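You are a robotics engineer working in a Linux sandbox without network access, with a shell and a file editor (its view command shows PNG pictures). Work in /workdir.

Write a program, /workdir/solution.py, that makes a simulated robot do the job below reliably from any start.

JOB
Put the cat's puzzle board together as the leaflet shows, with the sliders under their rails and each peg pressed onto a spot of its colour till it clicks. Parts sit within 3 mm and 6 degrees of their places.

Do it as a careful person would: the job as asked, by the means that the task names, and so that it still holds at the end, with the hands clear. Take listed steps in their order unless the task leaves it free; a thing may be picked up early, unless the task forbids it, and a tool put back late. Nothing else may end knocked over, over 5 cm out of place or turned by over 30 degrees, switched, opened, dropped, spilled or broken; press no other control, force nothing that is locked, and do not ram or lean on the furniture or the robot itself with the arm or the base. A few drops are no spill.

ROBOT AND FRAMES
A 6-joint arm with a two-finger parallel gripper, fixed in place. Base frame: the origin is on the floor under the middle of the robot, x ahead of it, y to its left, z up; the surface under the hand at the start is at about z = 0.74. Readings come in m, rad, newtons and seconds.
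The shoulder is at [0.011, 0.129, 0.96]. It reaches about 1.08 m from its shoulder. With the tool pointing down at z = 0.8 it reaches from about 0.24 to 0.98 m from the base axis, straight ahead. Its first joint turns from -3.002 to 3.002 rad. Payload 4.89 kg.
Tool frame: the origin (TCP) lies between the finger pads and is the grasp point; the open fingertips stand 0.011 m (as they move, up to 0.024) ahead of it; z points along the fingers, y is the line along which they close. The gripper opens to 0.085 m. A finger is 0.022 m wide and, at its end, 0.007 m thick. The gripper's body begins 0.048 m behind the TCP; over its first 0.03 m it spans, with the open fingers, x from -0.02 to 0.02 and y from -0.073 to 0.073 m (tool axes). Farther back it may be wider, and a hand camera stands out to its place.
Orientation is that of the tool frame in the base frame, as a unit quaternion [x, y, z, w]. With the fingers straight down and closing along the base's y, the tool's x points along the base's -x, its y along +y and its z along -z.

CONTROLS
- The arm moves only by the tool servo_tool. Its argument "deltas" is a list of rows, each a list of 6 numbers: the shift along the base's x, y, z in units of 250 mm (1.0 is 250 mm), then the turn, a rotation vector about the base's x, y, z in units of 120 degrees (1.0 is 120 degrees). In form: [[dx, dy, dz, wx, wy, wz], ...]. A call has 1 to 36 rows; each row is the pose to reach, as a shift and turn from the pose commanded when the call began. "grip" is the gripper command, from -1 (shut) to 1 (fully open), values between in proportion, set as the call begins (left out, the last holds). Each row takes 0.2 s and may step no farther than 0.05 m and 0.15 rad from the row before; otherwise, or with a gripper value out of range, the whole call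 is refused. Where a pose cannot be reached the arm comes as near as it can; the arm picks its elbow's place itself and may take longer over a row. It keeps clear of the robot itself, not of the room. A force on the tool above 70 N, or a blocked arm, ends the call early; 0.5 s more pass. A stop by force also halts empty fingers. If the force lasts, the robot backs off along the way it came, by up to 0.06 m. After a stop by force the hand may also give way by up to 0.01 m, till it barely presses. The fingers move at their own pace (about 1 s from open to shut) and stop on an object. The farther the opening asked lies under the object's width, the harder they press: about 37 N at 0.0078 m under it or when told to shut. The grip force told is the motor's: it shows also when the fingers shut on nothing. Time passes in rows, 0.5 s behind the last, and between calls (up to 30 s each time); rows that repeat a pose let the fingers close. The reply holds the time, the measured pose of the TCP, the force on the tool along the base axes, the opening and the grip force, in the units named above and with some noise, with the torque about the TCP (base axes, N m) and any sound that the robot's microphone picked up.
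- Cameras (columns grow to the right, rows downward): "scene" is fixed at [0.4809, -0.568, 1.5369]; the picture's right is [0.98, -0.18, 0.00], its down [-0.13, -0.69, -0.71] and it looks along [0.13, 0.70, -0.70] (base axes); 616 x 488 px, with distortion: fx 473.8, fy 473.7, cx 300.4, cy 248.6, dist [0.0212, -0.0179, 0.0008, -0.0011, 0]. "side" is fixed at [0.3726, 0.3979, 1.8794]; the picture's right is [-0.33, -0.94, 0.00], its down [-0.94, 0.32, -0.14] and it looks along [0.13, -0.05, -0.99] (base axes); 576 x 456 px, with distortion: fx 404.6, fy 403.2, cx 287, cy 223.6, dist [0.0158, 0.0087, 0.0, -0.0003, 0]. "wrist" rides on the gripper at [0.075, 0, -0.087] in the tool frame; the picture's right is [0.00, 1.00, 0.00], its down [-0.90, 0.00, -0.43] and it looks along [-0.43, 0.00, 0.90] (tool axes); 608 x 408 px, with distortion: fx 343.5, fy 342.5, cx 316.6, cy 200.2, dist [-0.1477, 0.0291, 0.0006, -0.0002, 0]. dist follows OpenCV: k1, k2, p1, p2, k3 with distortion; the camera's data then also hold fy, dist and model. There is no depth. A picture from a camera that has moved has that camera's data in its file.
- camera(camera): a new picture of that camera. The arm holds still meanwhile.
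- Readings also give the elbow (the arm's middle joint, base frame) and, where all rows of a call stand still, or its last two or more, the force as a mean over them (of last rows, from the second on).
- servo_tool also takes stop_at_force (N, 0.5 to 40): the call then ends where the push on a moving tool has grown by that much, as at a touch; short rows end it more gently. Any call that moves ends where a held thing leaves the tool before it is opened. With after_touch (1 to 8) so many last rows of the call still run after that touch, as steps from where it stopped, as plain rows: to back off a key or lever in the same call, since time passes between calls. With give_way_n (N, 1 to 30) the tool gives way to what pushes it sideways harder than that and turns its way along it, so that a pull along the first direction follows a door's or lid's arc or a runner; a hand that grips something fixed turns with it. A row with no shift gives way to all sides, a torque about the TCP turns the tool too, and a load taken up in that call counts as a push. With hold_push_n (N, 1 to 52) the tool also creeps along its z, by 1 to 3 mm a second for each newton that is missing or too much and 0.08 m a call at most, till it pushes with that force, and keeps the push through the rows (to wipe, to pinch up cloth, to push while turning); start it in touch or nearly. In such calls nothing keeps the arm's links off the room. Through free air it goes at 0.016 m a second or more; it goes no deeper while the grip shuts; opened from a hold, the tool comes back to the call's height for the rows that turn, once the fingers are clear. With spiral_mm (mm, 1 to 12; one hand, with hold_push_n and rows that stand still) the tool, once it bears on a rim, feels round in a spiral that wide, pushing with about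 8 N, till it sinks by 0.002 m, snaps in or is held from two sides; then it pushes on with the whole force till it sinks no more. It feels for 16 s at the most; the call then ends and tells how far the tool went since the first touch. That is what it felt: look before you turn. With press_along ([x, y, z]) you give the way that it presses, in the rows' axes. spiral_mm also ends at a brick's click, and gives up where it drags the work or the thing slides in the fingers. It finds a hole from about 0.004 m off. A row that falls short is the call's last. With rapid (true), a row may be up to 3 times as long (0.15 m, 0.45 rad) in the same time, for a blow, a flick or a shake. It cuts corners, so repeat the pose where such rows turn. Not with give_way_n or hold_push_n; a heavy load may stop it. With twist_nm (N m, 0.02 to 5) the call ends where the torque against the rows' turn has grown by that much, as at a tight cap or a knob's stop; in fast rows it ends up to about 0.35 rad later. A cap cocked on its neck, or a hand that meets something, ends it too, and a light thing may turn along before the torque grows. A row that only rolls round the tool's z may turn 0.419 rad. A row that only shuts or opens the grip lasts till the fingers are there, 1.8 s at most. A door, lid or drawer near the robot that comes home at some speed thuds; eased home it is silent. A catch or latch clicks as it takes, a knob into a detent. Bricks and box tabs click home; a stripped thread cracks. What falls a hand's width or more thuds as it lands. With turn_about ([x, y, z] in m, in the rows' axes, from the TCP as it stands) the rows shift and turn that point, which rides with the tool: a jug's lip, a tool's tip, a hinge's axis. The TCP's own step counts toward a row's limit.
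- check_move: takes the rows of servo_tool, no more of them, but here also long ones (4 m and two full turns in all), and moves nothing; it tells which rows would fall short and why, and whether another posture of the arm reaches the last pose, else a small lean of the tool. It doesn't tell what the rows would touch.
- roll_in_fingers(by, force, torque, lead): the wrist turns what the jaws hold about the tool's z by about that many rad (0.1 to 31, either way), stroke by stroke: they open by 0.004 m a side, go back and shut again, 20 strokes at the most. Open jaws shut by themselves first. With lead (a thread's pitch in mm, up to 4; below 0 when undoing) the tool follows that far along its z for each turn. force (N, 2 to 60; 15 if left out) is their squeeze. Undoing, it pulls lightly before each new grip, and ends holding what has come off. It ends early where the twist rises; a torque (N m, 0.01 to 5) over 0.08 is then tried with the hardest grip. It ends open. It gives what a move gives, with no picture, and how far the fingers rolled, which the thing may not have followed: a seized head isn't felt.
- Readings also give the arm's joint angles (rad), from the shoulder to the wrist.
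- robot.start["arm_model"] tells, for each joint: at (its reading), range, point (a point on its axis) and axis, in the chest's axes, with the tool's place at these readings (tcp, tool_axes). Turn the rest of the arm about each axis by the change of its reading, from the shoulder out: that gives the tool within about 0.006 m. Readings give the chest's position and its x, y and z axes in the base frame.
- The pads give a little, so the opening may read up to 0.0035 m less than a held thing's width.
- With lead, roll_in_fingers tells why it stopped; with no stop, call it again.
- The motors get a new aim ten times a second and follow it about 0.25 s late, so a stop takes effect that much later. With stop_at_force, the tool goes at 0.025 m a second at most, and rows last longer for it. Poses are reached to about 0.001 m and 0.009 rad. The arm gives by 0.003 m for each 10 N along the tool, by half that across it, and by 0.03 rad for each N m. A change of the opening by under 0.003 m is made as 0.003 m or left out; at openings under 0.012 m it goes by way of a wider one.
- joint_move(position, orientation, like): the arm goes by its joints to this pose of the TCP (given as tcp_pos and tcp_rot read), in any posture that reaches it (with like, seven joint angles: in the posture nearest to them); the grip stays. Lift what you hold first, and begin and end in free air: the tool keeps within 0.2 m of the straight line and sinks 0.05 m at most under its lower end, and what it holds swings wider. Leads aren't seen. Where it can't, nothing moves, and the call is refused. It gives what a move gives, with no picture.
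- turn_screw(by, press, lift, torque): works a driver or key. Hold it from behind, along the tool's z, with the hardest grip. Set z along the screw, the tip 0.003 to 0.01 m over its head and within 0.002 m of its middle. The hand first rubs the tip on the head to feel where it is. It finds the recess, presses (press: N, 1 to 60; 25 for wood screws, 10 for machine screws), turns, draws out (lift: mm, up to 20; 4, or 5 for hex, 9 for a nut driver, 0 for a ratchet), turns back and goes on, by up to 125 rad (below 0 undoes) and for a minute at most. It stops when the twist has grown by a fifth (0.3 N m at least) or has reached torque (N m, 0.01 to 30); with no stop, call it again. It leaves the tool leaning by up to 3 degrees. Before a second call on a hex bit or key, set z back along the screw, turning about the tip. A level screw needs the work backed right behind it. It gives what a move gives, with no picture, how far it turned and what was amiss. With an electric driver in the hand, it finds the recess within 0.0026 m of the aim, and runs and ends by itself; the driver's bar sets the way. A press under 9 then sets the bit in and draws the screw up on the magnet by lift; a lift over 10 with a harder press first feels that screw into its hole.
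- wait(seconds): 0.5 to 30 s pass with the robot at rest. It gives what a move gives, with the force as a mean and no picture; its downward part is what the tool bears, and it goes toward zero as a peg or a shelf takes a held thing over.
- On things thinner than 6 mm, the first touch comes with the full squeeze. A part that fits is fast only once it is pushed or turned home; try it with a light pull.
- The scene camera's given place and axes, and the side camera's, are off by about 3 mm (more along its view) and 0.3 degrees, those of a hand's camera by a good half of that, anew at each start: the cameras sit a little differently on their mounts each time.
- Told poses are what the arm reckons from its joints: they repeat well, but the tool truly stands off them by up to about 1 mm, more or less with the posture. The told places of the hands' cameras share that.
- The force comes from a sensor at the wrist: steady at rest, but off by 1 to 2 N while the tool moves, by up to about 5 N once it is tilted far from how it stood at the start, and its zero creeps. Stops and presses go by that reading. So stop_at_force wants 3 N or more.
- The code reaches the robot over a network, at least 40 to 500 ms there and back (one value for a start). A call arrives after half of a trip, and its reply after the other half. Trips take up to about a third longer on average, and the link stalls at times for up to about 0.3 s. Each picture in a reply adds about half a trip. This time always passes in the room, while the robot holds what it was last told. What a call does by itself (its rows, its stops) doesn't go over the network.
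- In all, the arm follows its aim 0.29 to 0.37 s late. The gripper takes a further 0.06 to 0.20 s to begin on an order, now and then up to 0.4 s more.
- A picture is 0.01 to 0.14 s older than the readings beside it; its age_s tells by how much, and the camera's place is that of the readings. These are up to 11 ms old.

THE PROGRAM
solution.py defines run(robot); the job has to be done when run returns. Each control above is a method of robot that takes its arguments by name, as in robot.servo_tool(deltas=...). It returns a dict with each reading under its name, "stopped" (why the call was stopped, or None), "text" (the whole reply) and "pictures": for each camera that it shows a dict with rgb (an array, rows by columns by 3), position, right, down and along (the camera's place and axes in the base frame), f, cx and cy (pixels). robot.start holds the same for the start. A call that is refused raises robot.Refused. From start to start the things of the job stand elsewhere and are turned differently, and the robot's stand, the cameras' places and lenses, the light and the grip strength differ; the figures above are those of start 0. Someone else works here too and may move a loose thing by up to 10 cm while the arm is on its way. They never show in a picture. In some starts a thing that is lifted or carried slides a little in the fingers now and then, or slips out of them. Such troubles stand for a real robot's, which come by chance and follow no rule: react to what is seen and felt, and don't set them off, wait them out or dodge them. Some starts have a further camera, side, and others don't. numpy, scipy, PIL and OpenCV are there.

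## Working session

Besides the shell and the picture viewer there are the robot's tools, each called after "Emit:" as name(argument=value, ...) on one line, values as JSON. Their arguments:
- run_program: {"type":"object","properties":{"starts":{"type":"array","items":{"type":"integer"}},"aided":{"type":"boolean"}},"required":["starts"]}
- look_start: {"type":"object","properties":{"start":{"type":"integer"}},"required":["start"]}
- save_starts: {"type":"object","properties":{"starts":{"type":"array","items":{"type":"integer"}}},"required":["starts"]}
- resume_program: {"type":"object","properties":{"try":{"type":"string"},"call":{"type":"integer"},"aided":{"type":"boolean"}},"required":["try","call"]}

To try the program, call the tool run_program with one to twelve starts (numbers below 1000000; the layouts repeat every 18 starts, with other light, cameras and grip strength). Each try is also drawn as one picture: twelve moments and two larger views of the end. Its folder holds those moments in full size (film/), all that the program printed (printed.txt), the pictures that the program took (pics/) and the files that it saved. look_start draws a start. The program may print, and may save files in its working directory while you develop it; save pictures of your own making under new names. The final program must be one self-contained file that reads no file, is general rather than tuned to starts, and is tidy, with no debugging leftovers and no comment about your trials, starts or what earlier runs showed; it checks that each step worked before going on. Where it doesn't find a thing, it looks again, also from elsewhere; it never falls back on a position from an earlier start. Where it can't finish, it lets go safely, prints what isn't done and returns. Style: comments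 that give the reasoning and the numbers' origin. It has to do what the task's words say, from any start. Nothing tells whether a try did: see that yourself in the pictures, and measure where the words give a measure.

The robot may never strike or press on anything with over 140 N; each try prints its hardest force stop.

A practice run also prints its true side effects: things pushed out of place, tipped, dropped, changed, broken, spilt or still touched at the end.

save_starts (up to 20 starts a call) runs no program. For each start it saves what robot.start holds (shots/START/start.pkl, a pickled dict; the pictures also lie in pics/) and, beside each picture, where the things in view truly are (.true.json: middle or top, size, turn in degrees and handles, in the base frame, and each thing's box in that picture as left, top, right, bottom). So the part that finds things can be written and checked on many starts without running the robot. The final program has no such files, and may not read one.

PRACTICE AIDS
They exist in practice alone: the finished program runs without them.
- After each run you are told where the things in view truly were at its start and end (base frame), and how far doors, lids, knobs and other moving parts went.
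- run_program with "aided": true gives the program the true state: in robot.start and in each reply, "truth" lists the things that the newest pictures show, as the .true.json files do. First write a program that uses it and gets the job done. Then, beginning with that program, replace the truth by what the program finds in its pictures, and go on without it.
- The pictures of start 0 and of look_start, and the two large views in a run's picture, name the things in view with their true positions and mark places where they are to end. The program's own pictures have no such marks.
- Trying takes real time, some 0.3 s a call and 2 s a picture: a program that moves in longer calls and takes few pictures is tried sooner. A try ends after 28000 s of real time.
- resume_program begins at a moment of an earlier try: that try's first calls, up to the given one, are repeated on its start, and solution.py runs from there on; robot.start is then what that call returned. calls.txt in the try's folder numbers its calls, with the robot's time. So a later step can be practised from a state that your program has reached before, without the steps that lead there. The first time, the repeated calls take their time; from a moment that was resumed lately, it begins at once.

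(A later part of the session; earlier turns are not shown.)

```bash
cd /workdir/dev; cat src/c_vision.py
```

```text
# ---------------------------------------------------------------- pictures

def disc(radius):
    return cv2.getStructuringElement(cv2.MORPH_ELLIPSE, (2 * radius + 1,) * 2)


class Camera:
    """What is learnt about one camera: its colour cast and how it really sits on its mount."""

    def __init__(self):
        self.cast = np.array([-0.22, -0.14, 4.85])  # the table's log ratios and log brightness
        self.mount = np.eye(4)

    def classify(self, rgb):
        logs = np.log(rgb + 6)  # the offset tames the grain in dark pixels
        hue = np.dstack([logs[..., 0] - logs[..., 1], logs[..., 2] - logs[..., 1]])
        light = logs.mean(2)
        # Home in on the table's green from the side that faces away from the grey floor.
        hues, green = hue[::4, ::4].reshape(-1, 2), np.array([-0.35, -0.17])
        for radius in (0.25, 0.15, 0.1, 0.08):
            near = np.linalg.norm(hues - green, axis=1) < radius
            green = np.median(hues[near], 0) if near.any() else green
        if near.mean() > 0.08 and green[0] < -0.08:
            self.cast = np.r_[green, np.median(light[::4, ::4].ravel()[near])]
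        cell = np.clip((hue - self.cast[:2] + HUE_SPAN) / HUE_STEP, 0, len(HUE_CHART) - 1).astype(int)
        labels = HUE_CHART[cell[..., 0], cell[..., 1]]
        level = self.cast[2]
        if near.mean() <= 0.08 and np.mean(labels == WOOD) > 0.2:
            level = np.percentile(light[labels == WOOD], 70) - 0.42  # pale wood is that much brighter
        # Dark faces take on the table's green by reflection: black looks like it, and brown like wood.
        labels[(labels == BENCH) & (light < level - 0.85)] = WHITE
        labels[(labels == WOOD) & (light < level - 0.25)] = BROWN
        # Where two colours blur into a third, a seam under 5 px wide forms; its sides share it out.
        seam = cv2.erode(labels, disc(2)) != cv2.dilate(labels, disc(2))
        labels = labels[tuple(distance_transform_edt(seam, return_distances=False, return_indices=True))]
        neutral = labels == WHITE
        labels[neutral & (light < level - 0.15)] = GREY
        labels[neutral & (light < level - 0.85)] = BLACK
        return labels


class View:
    """One picture: its colours, the camera's geometry and, for the hand camera, the tool's pose."""

    def __init__(self, picture, camera, opening=None):
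        self.camera, self.opening = camera, opening
        self.rgb = cv2.GaussianBlur(np.asarray(picture["rgb"], np.float32), (0, 0), 0.7)
        self.labels = camera.classify(self.rgb)
        axes = np.array([picture["right"], picture["down"], picture["along"]], float).T
        self.told = pose(picture["position"], Rotation.from_matrix(axes).as_matrix())
        self.focal = np.array([picture["f"], picture.get("fy", picture["f"])])
        self.centre = np.array([picture["cx"], picture["cy"]])
        self.dist = picture.get("dist", np.zeros(5))
        self.fingers = np.zeros(self.labels.shape, bool)
        if opening is not None:
            # The camera's told pose is steadier than the reading of the tool's turn.
            self.tool = self.told @ inverse(pose(LENS, LENS_AXES))
            fingers = [apply(self.tool, piece[piece[:, 2] > -0.095]) for piece in hand(opening)[0][:8]]
            self.fingers = self.paint(fingers, grow=3)

    @property
    def eye(self):
        return self.told @ self.camera.mount

    def project(self, points, eye=None):
        eye = self.eye if eye is None else eye
        q = (points - eye[:3, 3]) @ eye[:3, :3]
        # The clip keeps the lens formula from folding far-off points back into the picture.
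        x, y = (np.clip(q[..., k] / np.maximum(q[..., 2], 1e-3), -1.3, 1.3) for k in (0, 1))
        k1, k2, p1, p2, k3 = self.dist
        r = x * x + y * y
        gain = 1 + r * (k1 + r * (k2 + r * k3))
        return np.stack([x * gain + 2 * p1 * x * y + p2 * (r + 2 * x * x),
                         y * gain + 2 * p2 * x * y + p1 * (r + 2 * y * y)], -1) * self.focal + self.centre

    def pixel_size(self, point):
        return np.linalg.norm(point - self.told[:3, 3]) / self.focal[0]

    def read(self, image, pixels, outside=0):
        u, v = np.rint(pixels[..., 0]).astype(int), np.rint(pixels[..., 1]).astype(int)
        inside = (u >= 0) & (v >= 0) & (u < image.shape[1]) & (v < image.shape[0])
        return np.where(inside, image[np.where(inside, v, 0), np.where(inside, u, 0)], outside)

    def shows(self, points, pixels):
        """Which points are in the picture and not behind a finger. The camera sits in the middle
        plane of the jaws, so nothing that lies between them is hidden by them."""
        seen = ~self.read(self.fingers, pixels, True)
        if self.opening is not None:
            between = np.abs(apply(inverse(self.tool), points)[..., 1]) < self.opening / 2 + 1.5 * MM
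            seen |= between & (self.read(self.labels, pixels) != UNSEEN)
        return seen

    def hidden(self, points, solids):
        """Which points lie behind or deep in a solid; each solid is a pose and its pieces' planes."""
        behind = np.zeros(len(points), bool)
        for T, planes in solids:
            eye, ends = apply(inverse(T), self.eye[:3, 3]), apply(inverse(T), points)
            for p in planes:
                a, b = p[:, :3] @ eye + p[:, 3] + 0.7 * MM, ends @ p[:, :3].T + p[:, 3] + 0.7 * MM
                crossing = a / np.where(a == b, 1, a - b)  # share of the line of sight at which it meets each plane
                enter = np.where(a > 0, np.where(b < 0, crossing, np.inf), 0).max(1)
                behind |= enter < np.where((a <= 0) & (b > 0), crossing, 1).min(1)
        return behind

    def colours_at(self, points):
        pixels = self.project(points)
        return np.where(self.read(self.fingers, pixels, True), UNSEEN, self.read(self.labels, pixels))

    def paint(self, pieces, grow=0):
        """Mask of the pixels that convex pieces (in the base frame) cover."""
        mask = np.zeros(self.labels.shape, np.uint8)
        for piece in pieces:
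            hull = np.rint(cv2.convexHull(self.project(piece).astype(np.float32)) * 16).astype(np.int32)
            cv2.fillConvexPoly(mask, hull, 1, shift=4)
        return cv2.dilate(mask, disc(grow)) > 0

    def outline(self, pieces):
        """Points on the outline of convex pieces, every 2.5 px, with their outward normals in the picture."""
        rims = []
        for piece in pieces:
            pixels = self.project(piece)
            ring = cv2.convexHull(pixels.astype(np.float32), returnPoints=False)[:, 0]
            if len(ring) < 3:
                continue
            ring = np.r_[ring, ring[0]]
            sides = np.diff(pixels[ring], axis=0)
            rims.append((piece[ring], pixels[ring], unit(sides[:, ::-1] * (1, -1)), np.linalg.norm(sides, axis=1)))
        points, normals = [np.zeros((0, 3))], [np.zeros((0, 2))]
        for k, (corners, _, ways, lengths) in enumerate(rims):
            ends = np.r_[0, np.cumsum(lengths)]
            at = np.arange(1, ends[-1], 2.5)
            side = np.searchsorted(ends, at) - 1
            share = ((at - ends[side]) / lengths[side])[:, None]
            spots = corners[side] * (1 - share) + corners[side + 1] * share
            pixels, free = self.project(spots), np.ones(len(at), bool)
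            for _, rim, rim_ways, _ in rims[:k] + rims[k + 1:]:
                free &= (pixels @ rim_ways.T - np.sum(rim[:-1] * rim_ways, 1)).max(1) > 1
            free &= self.shows(spots, pixels)
            points.append(spots[free])
            normals.append(ways[side][free])
        return np.vstack(points), np.vstack(normals)

    def profiles(self, pixels, normals, offsets):
        """Colours along short lines through the pixels."""
        lines = (pixels[:, None] + normals[:, None] * offsets[..., None]).astype(np.float32)
        return cv2.remap(self.rgb, lines[..., 0], lines[..., 1], cv2.INTER_LINEAR, borderMode=cv2.BORDER_REPLICATE)


def steepest(values, offsets):
    """Where each profile (sampled every half pixel) falls most steeply, and by how much a pixel."""
    fall = values[:, :-2] - values[:, 2:]
    k, rows = np.clip(fall.argmax(1), 1, fall.shape[1] - 2), np.arange(len(fall))
    a, b, c = fall[rows, k - 1], fall[rows, k], fall[rows, k + 1]
    fine = np.clip((a - c) / np.minimum(a - 2 * b + c, -1e-6) / 4, -0.5, 0.5)
    return np.broadcast_to(offsets, values.shape)[rows, k + 1] + fine, b


def part_edges(view, kind, solids, T, reach):
    """Outline points of a part at pose T, their normals, and how far out (px) the picture has the edge."""
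    points, normals = view.outline([apply(T, piece) for piece in kind.pieces])
    seen = ~view.hidden(points, solids)
    points, normals = points[seen], normals[seen]
    if not len(points):
        return points, normals, np.zeros(0)
    pixels = view.project(points)
    steps = np.arange(-reach - 4, reach + 4) + 0.5
    labels = view.read(view.labels, pixels[:, None] + normals[:, None] * steps[:, None])
    own = np.c_[np.zeros(len(points)), np.cumsum(kind.own[labels], 1)]
    drop = 2 * own[:, 4:-4] - own[:, :-8] - own[:, 8:]  # own colour in the 4 px before, less the 4 px after
    places = np.arange(-reach, reach + 1)
    best = (drop - np.abs(places) / (reach + 1)).argmax(1)
    rows = np.arange(len(points))
    found = (drop[rows, best] >= 3) & (labels[rows, best + 6] != UNSEEN)
    # The labels give the edge to a pixel or so; the blur between the two sides' colours gives the rest.
    offsets = places[best][:, None] + np.arange(-2.5, 3.6, 0.5)
    colours = view.profiles(pixels, normals, offsets)
    colours -= 0.5 * colours.mean(2, keepdims=True)  # hue counts more than brightness, which shadows change
    contrast = unit(colours[:, :2].mean(1) - colours[:, -2:].mean(1))
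    out, _ = steepest(np.einsum("nkc,nc->nk", colours, contrast), offsets)
    return points, normals, np.where(found, out, np.nan)


def top_edges(view, covered, T, reach):
    """As part_edges, for the edges in the board's top; `covered` masks the parts in front of it."""
    points, ways = apply(T, BOARD_EDGES), BOARD_EDGE_WAYS @ T[:3, :3].T
    pixels = view.project(points)
    along = unit(view.project(points + MM * np.cross(EZ, ways)) - pixels)
    normals = along[:, ::-1] * (1, -1)
    normals *= np.sign(np.sum(normals * (view.project(points + MM * ways) - pixels), 1))[:, None]
    keep = ~np.any([view.read(covered | view.fingers, pixels + k * normals, True) for k in (-4, 0, 4)], 0)
    # Where the board's side shows, its lower edge may well be the stronger one.
    keep &= ~BOARD_RIM | (np.sum((view.project(points - EZ * BOARD_TOP * MM) - pixels) * normals, 1) < 1)
    points, pixels, normals = points[keep], pixels[keep], normals[keep]
    if not len(points):
        return points, normals, np.zeros(0)
    offsets = np.arange(-reach - 1, reach + 1.1, 0.5)
    out, fall = steepest(view.profiles(pixels, normals, offsets).mean(2), offsets)
    on_wood = view.read(view.labels, pixels + (out - 3)[:, None] * normals) == WOOD
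    return points, normals, np.where((fall > 7) & on_wood, out, np.nan)


def fit_pose(T, views, edges, about, spread, axes=np.eye(3), reaches=(8, 5, 3)):
    """Moves a pose till the model's edges lie on those in the pictures.

    spread: how far off the pose may be, along and about `axes` through the model's point `about`.
    Returns the pose, the share of the visible edge points that agree within 1.3 px, and their number.
    """
    first, spread, agreement, count = T, np.asarray(spread, float), 0.0, 0
    for reach in reaches:
        found, count = [], 0
        for view in views:
            points, normals, out = edges(view, T, reach)
            ok, count = np.isfinite(out), count + len(out)
            if ok.any():
                aims = view.project(points[ok]) + normals[ok] * out[ok, None]
                found.append((view, apply(inverse(T), points[ok]), normals[ok], aims))
        if sum(len(f[1]) for f in found) < 6:
            return first, 0.0, count
        for scale in (reach / 2, reach / 4, reach / 5):
            centre, rows, errors = apply(T, about), [], []
            for view, local, normals, aims in found:
                points = apply(T, local)
                pixels = view.project(points + np.vstack([np.zeros(3), np.eye(3) * 1e-4])[:, None])
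                slope = np.sum((pixels[1:] - pixels[0]) * normals, -1).T / 1e-4
                rows.append(np.c_[slope @ axes, np.cross(points - centre, slope) @ axes] * spread)
                errors.append(np.sum((aims - pixels[0]) * normals, 1))
            rows, errors = np.vstack(rows), np.concatenate(errors)
            weighted = rows / (1 + (errors / scale) ** 2)[:, None]
            gone = np.r_[(centre - apply(first, about)) @ axes, turn_between(first, T) @ axes]
            step = np.linalg.solve(weighted.T @ rows + np.eye(6), weighted.T @ errors - gone / np.maximum(spread, 1e-3))
            agreement = np.sum(np.abs(errors - rows @ step) < 1.3) / max(count, 40)  # a few points prove little
            step *= spread
            T = shifted(turned(T, axes @ step[3:], centre), axes @ step[:3])
    return T, agreement, count


FLAT = np.array([20 * MM, 20 * MM, 0, 0, 0, 30 * DEG])  # a thing on a flat top only slides and spins
FREE = np.array([15 * MM] * 3 + [20 * DEG] * 3)


def fit_part(kind, T, views, solids, spread=FLAT, **options):
    """The part's pose and the agreement, as from fit_pose; `solids` are the things that may hide it."""
    found, agreement, _ = fit_pose(T, views, lambda view, at, reach: part_edges(view, kind, solids, at, reach),
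                                   kind.middle, spread, **options)
    if kind.spins:  # its spin can't be seen, so it stays as it was
        found = pose(found[:3, 3], turn(swing_to(T[:3, 2], found[:3, 2])) @ T[:3, :3])
    return found, agreement


def fit_held(kind, T, view):
    """As fit_part, for a part in the jaws. They shade its sides, so only its two ends count; and the
    pick has its pose right to half a millimetre, apart from a drum's roll."""
    def ends(view, at, reach):
        points, normals, out = part_edges(view, kind, [], at, reach)
        clear = abs(normals[:, 1]) > 0.5
        return points[clear], normals[clear], out[clear]

    view.labels[view.labels == CLAY] = ORANGE  # that is how it looks in the hand's shade
    spread = [0.4 * MM, 0.4 * MM, 0.3 * MM, (5 if kind in DRUMS else 0.2) * DEG, 0.3 * DEG, 0.2 * DEG]
    return fit_pose(T, [view], ends, kind.middle, spread, axes=view.tool[:3, :3], reaches=(10, 6, 3))[:2]


def fit_board(T, views, in_front, **options):
    covered = {view: view.paint(in_front + [apply(T, piece) for piece in BOARD[1:]], grow=2) for view in views}
    return fit_pose(T, views, lambda view, at, reach: top_edges(view, covered[view], at, reach), np.zeros(3),
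                    FLAT / 4, **options)


def calibrate(camera, board, views):
    """Finds how the hand camera really sits, from views of the board with the hand turned different
    ways. The task gives the size of that error: some 2 mm and 0.2 degrees."""
    def poses(x):
        return (shifted(turned(board, EZ * x[2] * DEG, board[:3, 3]), np.r_[x[:2], 0] * MM),
                pose(x[3:6] * 2 * MM, turn(x[6:] * 0.2 * DEG)))

    def errors(x):
        T, mount = poses(x)
        return np.concatenate([np.sum((view.project(apply(T, local), view.told @ mount) - aims) * normals, 1)
                               for view, local, normals, aims in found] + [0.5 * x[3:]])

    x = np.zeros(9)
    for reach in (7, 4, 3):
        T, camera.mount = poses(x)
        found = []
        for view in views:
            covered = view.paint([apply(T, piece) for piece in BOARD[1:]], grow=2)
            points, normals, out = top_edges(view, covered, T, reach)
            ok = np.isfinite(out)
            found.append((view, apply(inverse(T), points[ok]), normals[ok],
                          view.project(points[ok]) + normals[ok] * out[ok, None]))
        x = least_squares(errors, x, loss="cauchy", f_scale=reach / 5, diff_step=None).x
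    T, camera.mount = poses(x)
    return T
```

```bash
cd /workdir/dev; cat src/d_world.py
```

```text
# ---------------------------------------------------------------- what is where
# Maps cover all that the arm reaches ahead of it; their rows run along x, their columns along y.

MAP_CORNER, MAP_SPAN, CELL = np.array([0.2, -1.1]), np.array([1.2, 2.2]), 4 * MM
FLOOR = np.stack(np.meshgrid(*[c + (np.arange(round(s / CELL)) + 0.5) * CELL for c, s in zip(MAP_CORNER, MAP_SPAN)],
                             [TABLE], indexing="ij"), -1)[:, :, 0]
FROM_BASE, REACH = np.linalg.norm(FLOOR[..., :2], axis=2), 1.13  # the shoulder's 1.08 m, counted from the base
SPACE = FLOOR[::2, ::2, None] + np.outer(np.arange(12, 120, 8), EZ) * MM  # up to a drum on top of the uprights
TUMBLES = Rotation.random(250, random_state=0).as_matrix()  # any turn is within some 25 degrees of one of these


def shares(labels, *colours):
    """Among the views that see a spot, the share that show one of these colours there."""
    return (np.isin(labels, colours).sum(0) / np.maximum((labels != UNSEEN).sum(0), 1)).astype(np.float32)


def largest_blob(mask):
    """The largest patch in a map, not counting what is thinner than three cells."""
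    _, blobs = cv2.connectedComponents(cv2.morphologyEx(mask.astype(np.uint8), cv2.MORPH_OPEN, disc(1)))
    return blobs == 1 + np.bincount(blobs.ravel(), minlength=2)[1:].argmax()


def best_match(pattern, degrees):
    """Slides and turns a pattern over maps. pattern(x, y), in mm, lists (map, region, weight); the
    score is the weighted sum of each map's mean over its region. Returns the best score and pose."""
    steps = np.arange(-63, 64) * CELL / MM
    u, v = np.meshgrid(steps, steps, indexing="ij")
    best = (-np.inf, None)
    for angle in np.asarray(degrees) * DEG:
        c, s = np.cos(angle), np.sin(angle)
        score = sum(cv2.filter2D(values, -1, region * np.float32(weight / region.sum()), borderType=cv2.BORDER_CONSTANT)
                    for values, region, weight in pattern(c * u + s * v, c * v - s * u))
        if score.max() > best[0]:
            best = score.max(), pose(FLOOR.reshape(-1, 3)[score.argmax()], turn(EZ * angle))
    return best


def find_board(views):
    """Rough pose of the board, or None: pale wood with dark rails along one side, on the green table."""
    labels = np.array([view.colours_at(FLOOR + EZ * BOARD_TOP * MM) for view in views])
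    wood, brown, bench = shares(labels, WOOD), shares(labels, BROWN), shares(labels, BENCH)

    def pattern(x, y):
        top, around = (abs(x) < 160) & (abs(y) < 100), (abs(x) < 180) & (abs(y) < 120)
        track = (x > -156) & (x < MOUTH_X) & (abs(y - TRACK_Y) < 30)
        return [(wood - bench, top & ~track, 1), (brown, track & (abs(y - TRACK_Y) > 15), 0.5),
                (bench - wood, around & ~top, 1)]

    score, T = best_match(pattern, range(0, 360, 3))
    return T if score > 1.1 else None  # 2.5 would be a perfect match; a bare edge of a wooden top stays under 1


def fit_new_part(kinds, spots, pictures, solids, aloft=None):
    """The part of one of these kinds that best explains a patch of its colour, or None.

    spots: where it may lie flat; aloft: where else its middle may be, at any tilt.
    pictures: for each view its labels, less whatever is explained already.
    """
    own, views = kinds[0].own, list(pictures)
    worth = own - 2.0 * np.isin(np.arange(len(own)), (BENCH, WOOD))  # other colours may be things in front

    def areas(kind, T):
        pieces = [apply(T, piece) for piece in kind.pieces]
        return sum(np.bincount(labels[view.paint(pieces)], minlength=len(own)) * view.pixel_size(T[:3, 3]) ** 2
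                   for view, labels in pictures.items())

    def best_guesses(stances, spots, count):
        guesses, spots = [], spots[::1 + len(spots) // 200]
        for kind, poses in stances:
            points = apply(np.array(poses), kind.probes)[:, None] + spots[:, None]
            score = sum(worth[view.read(labels, view.project(points))].sum(-1) for view, labels in pictures.items())
            guesses += [(kind, shifted(poses[k], spots[score[k].argmax()])) for k in np.argsort(-score.max(1))[:count]]
        return sorted(guesses, key=lambda guess: -areas(*guess) @ worth)[:6]

    def best_fit(guesses, spread):
        fits = [(kind, *fit_part(kind, T, views, solids, spread)) for kind, T in guesses]
        return max(fits, key=lambda fit: fit[2] * max(areas(*fit[:2]) @ worth, 0))

    guesses = best_guesses([(kind, [kind.lying(a, np.zeros(3)) for a in kind.headings(axes, 30)])
                            for kind in kinds for axes in kind.rests], spots, 6)
    fit = best_fit(guesses, FLAT)
    if len(views) > 1 and fit[2] < 0.75:
        # It may lean on something; views from several sides tell.
        if aloft is not None:
            guesses += best_guesses([(kind, [pose(-a @ kind.middle, a) for a in TUMBLES]) for kind in kinds], aloft, 30)
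        leaning = best_fit([(kind, fit_part(kind, T, views, solids, FREE)[0]) for kind, T in guesses], FREE)
        fit = leaning if leaning[2] > fit[2] + 0.12 else fit
    kind, T, agreement = fit
    area = areas(kind, T)
    whole = any(np.mean(view.colours_at(apply(T, kind.probes)) != UNSEEN) > 0.9 for view in views)
    note("new", kind.name, T, agreement, area[own].sum() / max(area[1:].sum(), 1e-9), whole)
    return Part(kind, T) if whole and agreement > 0.6 and area[own].sum() > 0.6 * area[1:].sum() else None


class Part:
    def __init__(self, kind, T, place=None):
        self.kind, self.pose = kind, T
        self.place = place  # its place on the board, once it is there

    @property
    def pieces(self):
        return [apply(self.pose, piece) for piece in self.kind.pieces]

    @property
    def middle(self):
        return apply(self.pose, self.kind.middle)


class World:
    """The table, the board, the leaflet and the parts, as last seen."""

    def __init__(self):
        self.board = self.leaflet = None
        self.parts = []
        self.held = None  # the one of them that is in the jaws
        self.failed = []  # poses of the tool at which a move went wrong
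        self.table = np.zeros(FLOOR.shape[:2], bool)
        self.tall = np.zeros(FLOOR.shape[:2], bool)  # where things stand that don't belong to the job

    def pieces(self):
        return [piece for part in self.parts for piece in part.pieces]

    def solids(self, without=None):
        return [(self.board, BOARD_PLANES)] + [(part.pose, part.kind.planes) for part in self.parts if part is not without]

    def missing(self):
        return [kind for kind in KINDS
                if sum(part.kind is kind for part in self.parts) < sum(place.kind is kind for place in PLACES)]

    def open_places(self):
        return [place for place in PLACES if not any(part.place is place for part in self.parts)]

    def on_board(self, points):
        return distance_to(BOARD_PLANES[:1], apply(inverse(self.board), points) * (1, 1, 0) + EZ * MM) < 0

    def in_track(self, part):
        """Whether this is a slider that has got under the rails, so that it must not be lifted."""
        x, y, z = apply(inverse(self.board), part.pose[:3, 3]) / MM
        return part.kind in SLIDERS and -160 < x < MOUTH_X + 26 and abs(y - TRACK_Y) < 6 and abs(z - BOARD_TOP) < 4

    def map_table(self, views):
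        """Finds the table's outline, the leaflet and other tall things, from views all over the table."""
        labels = np.array([view.colours_at(FLOOR) for view in views])
        bare = cv2.morphologyEx((labels == BENCH).any(0).astype(np.uint8), cv2.MORPH_OPEN, disc(2))
        cells = np.argwhere(largest_blob(shares(labels, BENCH) > 0.6))[:, ::-1].astype(np.int32)
        self.table = cv2.fillConvexPoly(np.zeros_like(bare), cv2.convexHull(cells), 1) > 0
        frame = cv2.fillConvexPoly(np.zeros_like(bare), np.int32(cv2.boxPoints(cv2.minAreaRect(cells))), 1) > 0
        bench, paper = bare.astype(np.float32), shares(labels, WHITE, GREY)

        def pattern(x, y):
            band, card = (x > 0) & (x < 60), abs(y) < 210
            return [(paper - bench, band & card, 1), (bench, (x < 0) & (x > -30) & card, 1),
                    (bench, band & (y > 210) & (y < 240), 0.5), (bench, band & (y < -210) & (y > -240), 0.5)]

        score, T = best_match(pattern, range(-60, 61))
        self.leaflet = T if score > 2.1 else None  # 3 would be perfect; the table's edge before a wall gives 2
        covered = frame & (bare == 0)
        for T, planes in (self.board, BOARD_PLANES), (self.leaflet, LEAFLET_PLANES):
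            if T is not None:
                covered &= distance_to(planes, apply(inverse(T), FLOOR + EZ * MM)) > 10 * MM
        # No part covers a patch 7 cm across.
        self.tall = cv2.morphologyEx(covered.astype(np.uint8), cv2.MORPH_OPEN, disc(8)) > 0
        # The wall and other people's tables begin behind and beside this one.
        beyond = cv2.dilate(frame.astype(np.uint8), disc(25)) == 0
        self.tall |= beyond & (FLOOR[..., 0] > FLOOR[self.table][:, 0].min())

    def track_board(self, views):
        """Fits the board to views of it. It is loose: pushes shift it a little, and someone may move it further."""
        T, agreement, count = fit_board(self.board, views, self.pieces())
        note("board", "", T, self.board, agreement, count)
        if agreement < 0.6 and len(views) > 1:
            for rough in self.board, find_board(views):
                if rough is not None and agreement < 0.6:
                    carried = [apply(rough @ inverse(self.board), piece)
                               for part in self.parts if part.place for piece in part.pieces]
                    T, agreement, _ = fit_board(rough, views, carried, reaches=(14, 8, 5, 3))
        if agreement >= 0.6:
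            for part in self.parts:
                if part.place:
                    part.pose = T @ inverse(self.board) @ part.pose
            self.board = T
        elif count >= 40:  # with fewer edge points, too little of it shows to tell
            raise Trouble("the board is no longer where it was")

    def update(self, views):
        """Brings the loose parts up to date with new pictures; someone may have moved them."""
        _, agreement, count = fit_board(self.board, views, self.pieces())
        if agreement < 0.4 and count >= 100:  # a glimpse from afar can only tell of a gross move
            raise Trouble("the board is no longer where it was")
        for part in [part for part in self.parts if not part.place and part is not self.held]:
            probes, solids = apply(part.pose, part.kind.probes), self.solids(without=part)
            seeing = [view for view in views if np.mean(view.colours_at(probes) != UNSEEN) > 0.7]
            near = [view for view in seeing if view.pixel_size(part.middle) < 0.9 * MM or len(seeing) > 1]
            if near:
                T, agreement = fit_part(part.kind, part.pose, near, solids)
                part.pose = T if agreement > 0.5 else part.pose
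                probes = apply(part.pose, part.kind.probes)
            ground = (BENCH, WOOD) if self.on_board(part.middle) else BENCH  # a peg's sheen may look like wood
            bare = [np.isin(view.colours_at(probes), ground) & ~view.hidden(probes, solids) for view in seeing]
            sunk = self.on_board(part.middle) and part.middle[2] < TABLE + BOARD_TOP * MM
            if sunk or (seeing and np.mean(bare) > 0.3):
                note("gone", part.kind.name, part.pose, np.mean(bare or 0))
                self.parts.remove(part)
        self.search(views)

    def presence(self, part, views):
        """The share of a part's crown that shows its colour, or None unless two near views have it in sight."""
        crown, solids, own = apply(part.pose, part.kind.crown), self.solids(without=part), part.kind.own
        found = []
        for view in views:
            labels = view.colours_at(crown)[~view.hidden(crown, solids)]
            labels = labels[own[labels] | ~np.isin(labels, (UNSEEN, BLACK))]  # deep shade tells nothing
            if len(labels) > 0.4 * len(crown):
                found.append(own[labels].mean())
        note("presence " + part.kind.name, np.round(np.array(found) * 100))
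        return np.mean(found) if len(found) > 1 else None

    def stand_off(self, part, views):
        """Where a part that is at its place really is, how well that fits, and whether it is out of its seat.

        In a hole or track it can't tilt much, so the fit only shifts it, starting both from the seat
        and from where it would be stuck. A drum also rolls; with an end on a horn its middle is 8 mm up.
        """
        kind, seat = part.kind, Part(part.kind, self.board @ part.place.pose)
        way = self.board[:3, :3] @ unit(part.place.way)
        stuck = 6 * MM if kind in SLIDERS else 8 * MM if kind in DRUMS else part.place.way[2]
        spread = np.array([4 * MM, 4 * MM, 4 * MM * (kind not in SLIDERS), 10 * DEG * (kind in DRUMS), 0, 0])
        starts = [shifted(turned(seat.pose, seat.pose[:3, 0] * roll * DEG, seat.middle), way * out)
                  for roll in ((0, 20, 40) if kind in DRUMS else (0,)) for out in (0, stuck)]
        T, agreement = max((fit_part(kind, T, views, self.solids(without=part), spread, axes=self.board[:3, :3])
                            for T in starts), key=lambda fit: fit[1])
        out = (apply(T, kind.middle) - seat.middle) @ way
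        note("judge", kind.name, inverse(self.board) @ T, inverse(self.board) @ seat.pose, agreement, out / MM)
        return T, agreement, (abs(out) if kind in SLIDERS else out) > stuck / 2

    def check_seat(self, part, views, needed=0.55):
        """Takes a part off its place if near views show that it is gone (its presence is under `needed`) or
        stands out. Tells whether they showed it there. A peg's click says more about its seat than a picture."""
        views = [view for view in views if view.pixel_size(part.middle) < 1.2 * MM]
        presence = self.presence(part, views)
        if presence is None:
            return False
        T, agreement, out = (part.pose, 1, False) if part.kind in PEGS else self.stand_off(part, views)
        # Drums and covers are in plain sight on top; if their outline doesn't fit, they lie askew.
        if presence < needed or (agreement < 0.4 and part.kind in (*DRUMS, COVER)):
            part.place = None
            self.parts.remove(part)
            return False
        if out and agreement > 0.35:
            part.place, part.pose = None, T
        return True

    def review_board(self, views):
        """Checks the board and all that sits in it."""
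        self.track_board(views)
        for part in [part for part in self.parts if part.place]:
            self.check_seat(part, views)
        # A part that fell at the last moment may have dropped into its place; a peg still has to be pressed.
        for place in self.open_places():
            part = Part(place.kind, self.board @ place.pose, place)
            vacant = all(np.linalg.norm(other.middle - part.middle) > 12 * MM for other in self.parts)
            if vacant and place.kind in self.missing():
                self.parts.append(part)
                if not self.check_seat(part, views, needed=0.7):
                    self.parts = [other for other in self.parts if other is not part]
                elif part.kind in PEGS:
                    part.place = None

    def search(self, views):
        """Adds the parts that the pictures show and that aren't known yet."""
        leaflet = [] if self.leaflet is None else [apply(self.leaflet, LEAFLET[0])]
        area = self.table & ~self.tall & (FROM_BASE < REACH + 0.05)
        self.search_table(area, views, leaflet + [apply(self.board, piece) for piece in BOARD[:4]])
        if len(views) > 1:
            for kind in self.missing():
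                self.search_space(kind, area[::2, ::2], views, leaflet)

    def search_table(self, area, views, scenery):
        pictures = {view: np.where(view.paint(self.pieces() + scenery, grow=2) | view.fingers, UNSEEN, view.labels)
                    for view in views}
        pixels = {view: view.project(FLOOR[area] + EZ * 5 * MM) for view in views}
        for colours in dict.fromkeys(tuple(kind.colours) for kind in KINDS[::-1]):  # a cup's grey inside is no pin
            kinds, untried = [kind for kind in KINDS if tuple(kind.colours) == colours], area.astype(np.uint8)
            while True:
                labels = np.array([view.read(pictures[view], pixels[view]) for view in views])
                votes = untried.copy()
                votes[area] &= shares(labels, *colours) > 0.55
                blob = largest_blob(votes)
                if not blob.any():
                    break
                untried[blob] = 0
                seeing = {view: pictures[view] for view, row in zip(views, labels) if np.isin(row[blob[area]], colours).any()}
                part = fit_new_part(kinds, FLOOR[blob], seeing, self.solids())
                if part:
                    self.parts.append(part)
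                    untried[blob] = 1  # the rest of the patch may be a second part
                    for view in views:
                        pictures[view][view.paint(part.pieces, grow=2)] = UNSEEN

    def search_space(self, kind, area, views, scenery):
        """Looks above the table for a missing part: it may have fallen on the board or lodged between other parts."""
        dull = kind in (PIN, UPRIGHT, CUP, COVER)  # rails, holes and shadows look like these
        alike = [piece for part in self.parts if dull or part.kind is kind for piece in part.pieces]
        alike += scenery + [apply(self.board, piece) for piece in (MARKS if dull else SPOTS)]
        pictures = {view: np.where(view.paint(alike, grow=2) | view.fingers |
                                   view.paint(self.pieces(), grow=2) & ~kind.own[view.labels], UNSEEN, view.labels)
                    for view in views}
        labels = np.array([view.read(pictures[view], view.project(SPACE[area])) for view in views])
        votes = np.zeros(SPACE.shape[:3], bool)
        votes[area] = (shares(labels, *kind.colours) > 0.7) & (kind.own[labels].sum(0) > 1)
        blobs = label(votes)[0]
        sizes = np.bincount(blobs.ravel())[1:]
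        for k in np.argsort(-sizes)[:3]:
            if sizes[k] < 6:  # the smallest part fills 18 cells
                return
            aloft = SPACE[blobs == k + 1]
            spots = np.unique(np.c_[aloft[:, :2], TABLE + self.on_board(aloft) * BOARD_TOP * MM], axis=0)
            seeing = {view: pictures[view] for view in views if kind.own[view.colours_at(aloft)].any()}
            part = fit_new_part([kind], spots, seeing, self.solids(), aloft)
            if part:
                self.parts.append(part)
                return


class Relief:
    """The height of whatever stands on each square mm, spread sideways by three margins.

    What is above this relief can also come straight down from higher up.
    """
    TIGHT, ROOMY, WIDE = range(3)  # margins of 2, 8 and 48 mm: for fingers, for the hand, for the arm's links

    def __init__(self, world, without=()):
        def heights(points, cell):
            grid = np.zeros(np.rint(MAP_SPAN / cell).astype(int), np.int16)
            np.maximum.at(grid, self.cells(points, grid), np.rint((points[:, 2] - TABLE) / MM).astype(np.int16))
            return grid

        big = world.tall * np.int16(270)  # as high as the leaflet, the tallest thing about
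        if world.leaflet is not None:
            big = np.maximum(big, heights(apply(world.leaflet, LEAFLET_SKIN), CELL))
        big = cv2.dilate(big, disc(1))
        skins = [apply(part.pose, part.kind.skin) for part in world.parts if part not in (*without, world.held)]
        fine = heights(np.vstack(skins + [np.zeros((0, 3)) if world.board is None else apply(world.board, BOARD_SKIN)]), MM)
        fine = np.maximum(fine, cv2.resize(big, fine.shape[::-1], interpolation=cv2.INTER_NEAREST))
        tight = cv2.dilate(fine, disc(2))
        self.maps = [tight, cv2.dilate(tight, disc(6)), cv2.dilate(tight[2::4, 2::4].copy(), disc(12))]

    @staticmethod
    def cells(points, grid):
        return tuple(np.clip((points[..., k] - MAP_CORNER[k]) * (n / MAP_SPAN[k]), 0, n - 1).astype(np.int32)
                     for k, n in enumerate(grid.shape))

    def headroom(self, points, margin):
        """How far the lowest of these points is above the relief."""
        grid = self.maps[margin]
        return (points[..., 2] - grid[self.cells(points, grid)] * MM).min(-1) - TABLE
```

```bash
cd /workdir/dev; cat src/e_arm.py src/f_plan.py
```

```text
# ---------------------------------------------------------------- the arm

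class Linkage:
    """The arm's kinematics, from its model in robot.start. Joints 2 to 4 are parallel, so there is
    a closed form; the posture is the one that the arm starts in, with the elbow up."""

    def __init__(self, start):
        model, real = start["arm_model"], [0, 1, 3, 4, 5, 6]  # the third of the seven readings never moves
        chest = np.array(start["chest position"], float)
        self.at, self.limits = np.array(model["at"])[real], np.array(model["range"])[real]
        self.points, self.axes = np.array(model["point"])[real] + chest, unit(np.array(model["axis"])[real])
        self.home = pose(model["tcp"] + chest, Rotation.from_matrix(np.array(model["tool_axes"]).T).as_matrix())
        links = np.diff(self.points, axis=0)
        self.upper, self.fore = np.linalg.norm(np.cross(links[1:3], self.axes[1]), axis=1)
        self.aside, self.wrist = links[:4].sum(0) @ self.axes[1], -links[4] @ self.axes[4]
        self.hand = (self.home[:3, 3] - self.points[4]) @ self.axes[5]
        self.zero = 0
        self.zero = self.at - self.solve(self.home)[0]

    def solve(self, T):
        """For tool poses: the joint angles, the reach to spare (below 0: too far), and points along
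        the middle of the forearm and the wrist."""
        def dot(a, b):
            return np.sum(a * b, -1)

        x, y, z = (T[..., :3, k] for k in range(3))
        last = T[..., :3, 3] - z * self.hand - self.points[0]
        away = np.maximum(np.hypot(last[..., 0], last[..., 1]), self.aside)
        q1 = np.arctan2(last[..., 1], last[..., 0]) - np.arcsin(self.aside / away)
        out = np.stack([np.cos(q1), np.sin(q1), 0 * q1], -1)
        side = np.cross(EZ, out)
        fifth = unit(np.cross(side, z))
        first = last + fifth * self.wrist
        r, h = dot(first, out), first[..., 2]
        q3 = np.arccos(np.clip((r * r + h * h - self.upper ** 2 - self.fore ** 2) / (2 * self.upper * self.fore), -1, 1))
        q2 = np.arctan2(r, h) - np.arctan2(self.fore * np.sin(q3), self.upper + self.fore * np.cos(q3))
        q4 = q2 + q3 + np.arctan2(-fifth[..., 2], -dot(fifth, out))
        angles = np.stack([q1, q2, q3, q4, np.arccos(dot(z, side)), np.arctan2(-dot(y, fifth), dot(x, fifth))], -1)
        elbow = self.upper * (out * np.sin(q2)[..., None] + EZ * np.cos(q2)[..., None])
        bend = first - side * self.aside
        # Each of the wrist's housings stands out some 4 cm behind its joint.
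        tubes = [(elbow, bend, 14), (bend - side * 0.04, first, 7), (first + fifth * 0.04, last, 6)]
        links = np.concatenate([np.linspace(a, b, n, axis=-2) for a, b, n in tubes], -2)
        return angles + self.zero, self.upper + self.fore - np.hypot(r, h), links + self.points[0]

    def tool(self, angles):
        T = self.home
        for axis, point, change in list(zip(self.axes, self.points, angles - self.at))[::-1]:
            T = turned(T, axis * change, point)
        return T


LINK_RADIUS = 48 * MM  # the wrist's housings, with a few mm to spare
GIVE = 0.4 * MM  # under a push the robot's aim lies deeper than the tool, by about this much a newton


class Arm:
    """Moves the tool to poses in the base frame and keeps the latest readings.

    pose is where the tool is. aim is the pose that the robot was last told, from which rows count;
    friction in the joints leaves the two up to a millimetre apart.
    """

    def __init__(self, robot):
        self.robot, self.linkage = robot, Linkage(robot.start)
        self.clicked = False
        self.take(robot.start, self.linkage.home, True)

    def take(self, reading, asked, stopped):
        self.opening, self.load = reading["opening"], reading["ft_force"][2]
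        self.clicked |= any(sound in str(reading.get("heard")) for sound in ("snap", "click"))
        read = pose(reading["tcp_pos"], Rotation.from_quat(reading["tcp_rot"]).as_matrix())
        # The reading of the tool's turn is noisy, so the turn asked for stands unless they clearly differ.
        self.pose = pose(read[:3, 3], asked[:3, :3]) if np.linalg.norm(turn_between(asked, read)) < 0.02 else read
        arrived = not stopped and np.linalg.norm(read[:3, 3] - asked[:3, 3]) < 2 * MM
        self.aim = blend(asked, self.pose, 0.3) if arrived else self.pose

    def follow(self, poses, step=0.045, pause=0, opening=None, **options):
        """Goes through the poses in rows of `step` and 0.14 rad at most. Returns why it stopped early, or None."""
        rows = [self.aim]
        for T in poses:
            start = rows[-1]
            count = int(max(np.linalg.norm(T[:3, 3] - start[:3, 3]) / step, np.linalg.norm(turn_between(start, T)) / 0.14))
            rows += [blend(start, T, (k + 1) / (count + 1)) for k in range(count + 1)]
        rows += rows[-1:] * pause
        if opening is not None:
            options["grip"] = float(np.clip(2 * opening / OPEN - 1, -1, 1))
        while len(rows) > 1:
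            # A row's turn is a rotation vector from the call's first pose, which holds up to half a turn.
            start, batch = rows[0], rows[1:23]
            deltas = [np.r_[(T[:3, 3] - start[:3, 3]) / 0.25, turn_between(start, T) / (120 * DEG)].tolist() for T in batch]
            try:
                reading = self.robot.servo_tool(deltas=deltas, **options)
            except self.robot.Refused as why:
                raise Trouble(why) from why
            self.take(reading, batch[-1], reading["stopped"])
            if reading["stopped"]:
                return reading["stopped"]
            rows = rows[len(batch):]
        return None

    def move(self, T, **options):
        """Straight to a pose through free air. After a push the robot's aim lies deeper than the tool
        got, so the first tries may fall short."""
        for _ in range(4):
            stopped = self.follow([T], **options)
            if stopped:
                raise Trouble(stopped)
            if np.linalg.norm(self.pose[:3, 3] - T[:3, 3]) < 3 * MM:
                return
        raise Trouble("the arm doesn't get to its pose")

    def rise(self, height):
        self.move(self.reachable(shifted(self.aim, EZ * height)), step=0.02)

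    def feel(self, *poses, force):
        """Slowly through the poses; tells whether something was touched on the way."""
        stopped = self.follow(poses, step=5 * MM, stop_at_force=force)
        if stopped and "force" not in stopped:
            raise Trouble(stopped)
        return bool(stopped)

    def push(self, force, **options):
        """Presses straight down for two seconds, or as long as the options take."""
        return self.follow([self.aim], pause=9, hold_push_n=force, press_along=[0, 0, -1], **options)

    def ease(self, rise=0):
        """Takes a push off, and rises that much further."""
        if rise or self.load > 4:
            self.follow([shifted(self.aim, EZ * (rise + GIVE * max(self.load, 0)))])

    def is_caught(self):
        """Whether what the jaws hold is down in a hole: raised off its seat, it can't go sideways.
        The loose board, at about 1 kg, stands the 4 N that tell."""
        self.ease(2.5 * MM)
        start = self.aim
        caught = self.feel(shifted(start, start[:3, 1] * 5 * MM), force=4)
        self.follow([start])
        return caught

    def set_jaws(self, opening):
        self.follow([self.aim], opening=opening)

    def reachable(self, T):
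        """The pose, drawn in towards the base as far as it has to be."""
        for _ in range(3):
            lack = np.maximum(2 * MM - self.linkage.solve(T)[1], 0)
            T = shifted(T, -unit((T[..., :3, 3] - self.linkage.points[0]) * (1, 1, 0)) * lack[..., None])
        return T

    def lifted(self, T, relief, cloud, gap):
        """Poses raised till the cloud (in the tool frame) and the links pass `gap` above everything."""
        room = np.minimum(relief.headroom(apply(T, cloud), Relief.ROOMY),
                          relief.headroom(self.linkage.solve(T)[2], Relief.WIDE) - LINK_RADIUS + gap)
        return self.reachable(shifted(T, np.maximum(gap - room, 0)[..., None] * EZ))

    def travel(self, goal, relief, cloud, gap=18 * MM, floor=0, **options):
        """Up, across and down to the goal, with the cloud's lowest point at least `floor` over the table.

        The tool goes straight, which keeps it over the table, and turns as the joints would, which
        keeps them off their limits.
        """
        ends = self.linkage.solve(np.array([self.aim, goal]))[0]
        count = int(max(np.linalg.norm(goal[:3, 3] - self.aim[:3, 3]) / 0.04, np.abs(ends[1] - ends[0]).max() / 0.13)) + 1
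        way = np.array([self.linkage.tool(angles) for angles in np.linspace(*ends, 4 * count + 1)])
        way[:, :3, 3] = np.linspace(self.aim[:3, 3], goal[:3, 3], len(way))
        way[0], way[-1] = self.aim, goal
        way = self.reachable(way)
        lift = np.maximum(self.lifted(way, relief, cloud, gap)[:, 2, 3] - way[:, 2, 3],
                          TABLE + floor - apply(way, cloud)[..., 2].min(1))
        # The arm lags and cuts corners, so it rises a row early; and it doesn't dip between two obstacles.
        lift = maximum_filter1d(lift, 13)
        lift = np.minimum(np.maximum.accumulate(lift), np.maximum.accumulate(lift[::-1])[::-1])
        way = self.reachable(shifted(way, lift[:, None] * EZ))[::4]
        if lift[0] > 2 * MM:
            self.move(way[0], step=0.03)
        stopped = self.follow(way[1:], step=0.048, **options)
        if stopped:
            raise Trouble(stopped)
        if np.linalg.norm(self.pose[:3, 3] - goal[:3, 3]) > 2 * MM:
            self.move(goal, step=0.03, pause=options.get("pause", 0))


# ---------------------------------------------------------------- grips and routes

PLAY = 10 * MM  # the jaws come over a part this much wider than it is
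STEEPEST = 51 * DEG  # with the tool leaning further, the hand or the wrist comes down to the table
HOVER = 30 * MM  # the last look before a part goes down is from this high
BACK = 70 * MM  # from this far back along the tool the camera has the grip's spot in the middle of its picture


@lru_cache(None)
def hand_clouds(opening_mm):
    """Points on the fingers, close together, and on the rest of the hand, further apart."""
    pieces, _ = hand_shape(opening_mm)
    return skin(pieces[:4], 4 * MM), skin(pieces[4:], 12 * MM)


def hand_cloud(*openings):
    return np.vstack([cloud for opening in openings for cloud in hand_clouds(int(round(min(opening, OPEN) / MM)))])


@lru_cache(None)
def grips(kind):
    """All ways to hold a part: the tool's poses in the part's frame, the widths and the costs."""
    def width_under_pads(points, grow):
        under = (abs(points[:, 0]) < 11 * MM + grow) & (points[:, 2] < grow) & (points[:, 2] > -38 * MM - grow)
        return 2 * np.abs(points[under, 1]).max(initial=0), points[under]

    found = []
    for height, closing in kind.holds:
        askew = abs(closing[2]) > 0.01
        down = -kind.rests[1][2] if askew else -EZ
        pitches = range(-50, 60, 10) if askew else range(0, 190 if kind.spins else 360, 10)
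        for pitch, depth in product(pitches, (-2 * MM, 2 * MM, 6 * MM, 10 * MM)):  # of the fingertips past the axis
            z = turn(closing * pitch * DEG) @ down
            tips = pose(EZ * height * MM + z * depth, np.c_[np.cross(closing, z), closing, z])
            points = apply(inverse(tips), kind.skin)
            width, under = width_under_pads(points, 0)
            # The same feature has to be between the pads if they land 1.5 mm off.
            change = width_under_pads(points, 1.5 * MM)[0] - width_under_pads(points, -1.5 * MM)[0]
            if change > (0.5 * MM if depth < 0 else np.inf if askew else 3 * MM):
                continue
            width = round(width / MM) * MM
            points[:, 2] += tip_lead(width)
            if not 0 < width < OPEN - 5 * MM or distance_to(hand(width + 3 * MM)[1][2:], points[::5]).min() < MM:
                continue
            touching = under[np.abs(under[:, 1]) > width / 2 - 1.2 * MM][:, [0, 2]]
            span = np.linalg.norm(np.ptp(touching, axis=0))
            # A long line of contact keeps the part from swinging, and so does a hold near its middle.
            cost = 0.6 * max(0, 1 - span / (20 * MM)) + (0.1 * MM / depth if depth > 0 else 0.6)
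            cost += 3 * abs(height * MM - kind.middle[2])
            cost += askew * (1 + abs(closing[2] * closing[1]) * (3 - depth / (5 * MM)))
            tool = shifted(tips, -z * tip_lead(width))
            found += [(tool @ pose(axes=turn(EZ * roll)), width, cost) for roll in (0, np.pi)]
    return tuple(np.array(column) for column in zip(*found))


Move = namedtuple("Move", "cost grip width start end last")  # start and end are the part's poses
REGRIP = 2.0  # the cost of setting a part down on the way, against that of an awkward grip


class Planner:
    """Finds a chain of grips and rests on the table that gets a part to its place."""

    def __init__(self, linkage, world, part, choice=None, without=()):
        """choice: the only grips to consider, as from grips(); without: parts to leave out of account."""
        self.linkage, self.world, self.kind, self.part = linkage, world, part.kind, part
        self.relief = Relief(world, without=[part, *without])
        self.grips, self.widths, self.own_costs = choice or grips(part.kind)

    def tool_costs(self, tools, widths, slant):
        """How awkward each tool pose is, with the jaws round a thing that wide; infinite if it can't be done.
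        `slant` is how far (rad) the line between the jaws may be from level."""
        costs = np.full(len(tools), np.inf)
        level = np.flatnonzero((-tools[:, 2, 2] > np.cos(STEEPEST)) & (abs(tools[:, 2, 1]) < slant))
        angles, spare, links = self.linkage.solve(tools[level])
        limits = self.linkage.limits
        fine = (spare > 3 * MM) & np.all((angles > limits[:, 0] + 0.12) & (angles < limits[:, 1] - 0.12), 1)
        fine &= self.relief.headroom(links, Relief.WIDE) > LINK_RADIUS
        costs[level[fine]] = (0.6 * np.arccos(np.minimum(-tools[level, 2, 2], 1)) ** 2 + 4 * abs(tools[level, 2, 1]) +
                              0.04 * abs(angles[:, 5]) + 0.5 * np.maximum(1 - spare / 0.03, 0) ** 2)[fine]
        for T in self.world.failed:  # within 3 cm and 26 degrees, a try might well fail the same way again
            costs += (np.linalg.norm(tools[:, :3, 3] - T[:3, 3], axis=1) < 0.03) & (
                np.sum(tools[:, :3, :3] * T[:3, :3], (1, 2)) > 2.8)
        for width in np.unique(widths):
            shut, wide = (hand_clouds(int(round(min(w, OPEN) / MM))) for w in (width, width + PLAY))
            fingers = np.vstack([shut[0], wide[0]])
            rows = np.flatnonzero(np.isfinite(costs) & (widths == width))
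            room = self.relief.headroom(apply(tools[rows], fingers), Relief.TIGHT)
            # The fingers feel their way down, so at a pinch they may graze the table.
            costs[rows] += np.select([room < 0, room < 1.2 * MM], [np.inf, 1.5])
            for cloud, gap, penalty in (wide[1], 4 * MM, np.inf), (fingers, 1.2 * MM, 0.4):
                rows = rows[np.isfinite(costs[rows])]
                costs[rows[self.relief.headroom(apply(tools[rows], cloud), Relief.ROOMY) < gap]] += penalty
        return costs

    def options(self, T, usable=True, shifts=(np.zeros(3),), slant=0.06):
        """Per grip the least cost of holding the part at pose T, or at one that looks the same, and that pose.
        The cost is the worst over the shifts that the part goes through there."""
        alike = T @ self.kind.alike
        tools = (alike[:, None] @ self.grips)
        usable = np.broadcast_to(usable, tools.shape[:2])
        costs = np.full(usable.shape, np.inf)
        widths = np.broadcast_to(self.widths, usable.shape)[usable]
        costs[usable] = np.max([self.tool_costs(shifted(tools[usable], by), widths, slant) for by in shifts], 0)
        return costs.min(0), alike[costs.argmin(0)]

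    def free_spots(self, towards):
        """Spots on the table with room all round, well within reach, best first."""
        free = self.world.table & (self.relief.maps[Relief.TIGHT][2::4, 2::4] == 0)
        room = cv2.distanceTransform(free.astype(np.uint8), cv2.DIST_L2, 5) * CELL
        detour = sum(np.linalg.norm(FLOOR - point, axis=2) for point in (self.part.middle, towards))
        score = np.minimum(room, 0.09) - 0.05 * detour - 0.3 * np.maximum(FROM_BASE - 0.78, 0)
        score[(room < self.kind.radius + 15 * MM) | (FROM_BASE > 0.92)] = -np.inf
        for _ in range(4):
            if np.isfinite(score.max()):
                spot = FLOOR.reshape(-1, 3)[score.argmax()]
                yield spot
                score[np.linalg.norm(FLOOR - spot, axis=2) < 0.1] = -np.inf

    def move_to_table(self, here, froms, towards, there=None):
        """The best move to a free spot, or None. `here` and `there` are the grips' costs where the
        part is now and, if it is to go on, at its place."""
        kind = self.kind
        slanted = [turn(EY * 40 * DEG), turn(EX * 40 * DEG)][:kind.squat * (2 - kind.spins)]
        all_axes = [axes for rest in kind.rests for axes in kind.headings(rest, 45)]
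        steady, upright = len(all_axes), len(kind.headings(kind.rests[0], 45))
        all_axes += [axes for rest in slanted for axes in kind.headings(rest, 45)]
        for spot in self.free_spots(towards):
            costs, poses = (np.array(column) for column in zip(*[self.options(kind.lying(axes, spot)) for axes in all_axes]))
            onward = 0.3 * (np.arange(len(costs)) >= upright)  # the cost from each rest to the end
            if there is not None:
                holding = there
                for _ in range(4):
                    onward = REGRIP + (costs + self.own_costs + holding).min(1)
                    onward[steady:] = onward[:upright].min() + 1
                    holding = np.minimum(there, (costs + onward[:, None]).min(0))
            total = here + costs + onward[:, None]
            rest, k = np.unravel_index(total.argmin(), total.shape)
            if np.isfinite(total[rest, k]):
                return Move(total[rest, k], self.grips[k], self.widths[k], froms[k], poses[rest, k], False)
        return None

    def clearing_move(self):
        """A move that gets the part out of the way, or None."""
        here, froms = self.options(self.part.pose, slant=0.5)
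        return self.move_to_table(here + self.own_costs, froms, self.part.middle) if np.isfinite(here).any() else None

    def first_move(self, place):
        """The first move of the cheapest route to a place, or None."""
        goal, way = self.world.board @ place.pose, self.world.board[:3, :3] @ place.way
        shifts = (0 * way, way, way + EZ * HOVER)
        if self.world.in_track(self.part):
            shifts = (0 * way, self.part.pose[:3, 3] - goal[:3, 3])
        # Parts go in from straight above; the tool may lean a little to reach the far side.
        there, tos = self.options(goal, -self.grips[:, 2, 2] > np.cos(21 * DEG), shifts)
        there = there + 3 * (1 + self.grips[:, 2, 2]) ** 0.5
        if self.world.in_track(self.part):
            k = np.argmin(there + self.own_costs)
            start = min(self.part.pose @ self.kind.alike, key=lambda T: np.linalg.norm(turn_between(T, tos[k])))
            return Move(there[k], self.grips[k], self.widths[k], start, tos[k], True) if np.isfinite(there[k]) else None
        here, froms = self.options(self.part.pose, slant=0.5)
        here = here + self.own_costs
        k = np.argmin(here + there)
        # The tilt of a leaning part is known too roughly to put it in; it had better be set down flat first.
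        cost = here[k] + there[k] + (0 if self.kind.is_flat(self.part.pose) else 4 * REGRIP)
        moves = [Move(cost, self.grips[k], self.widths[k], froms[k], tos[k], True)]
        if moves[0].cost > REGRIP and np.isfinite(here).any():
            moves.append(self.move_to_table(here, froms, goal[:3, 3], there))
        return min((move for move in moves if move and np.isfinite(move.cost)), key=lambda move: move.cost, default=None)
```

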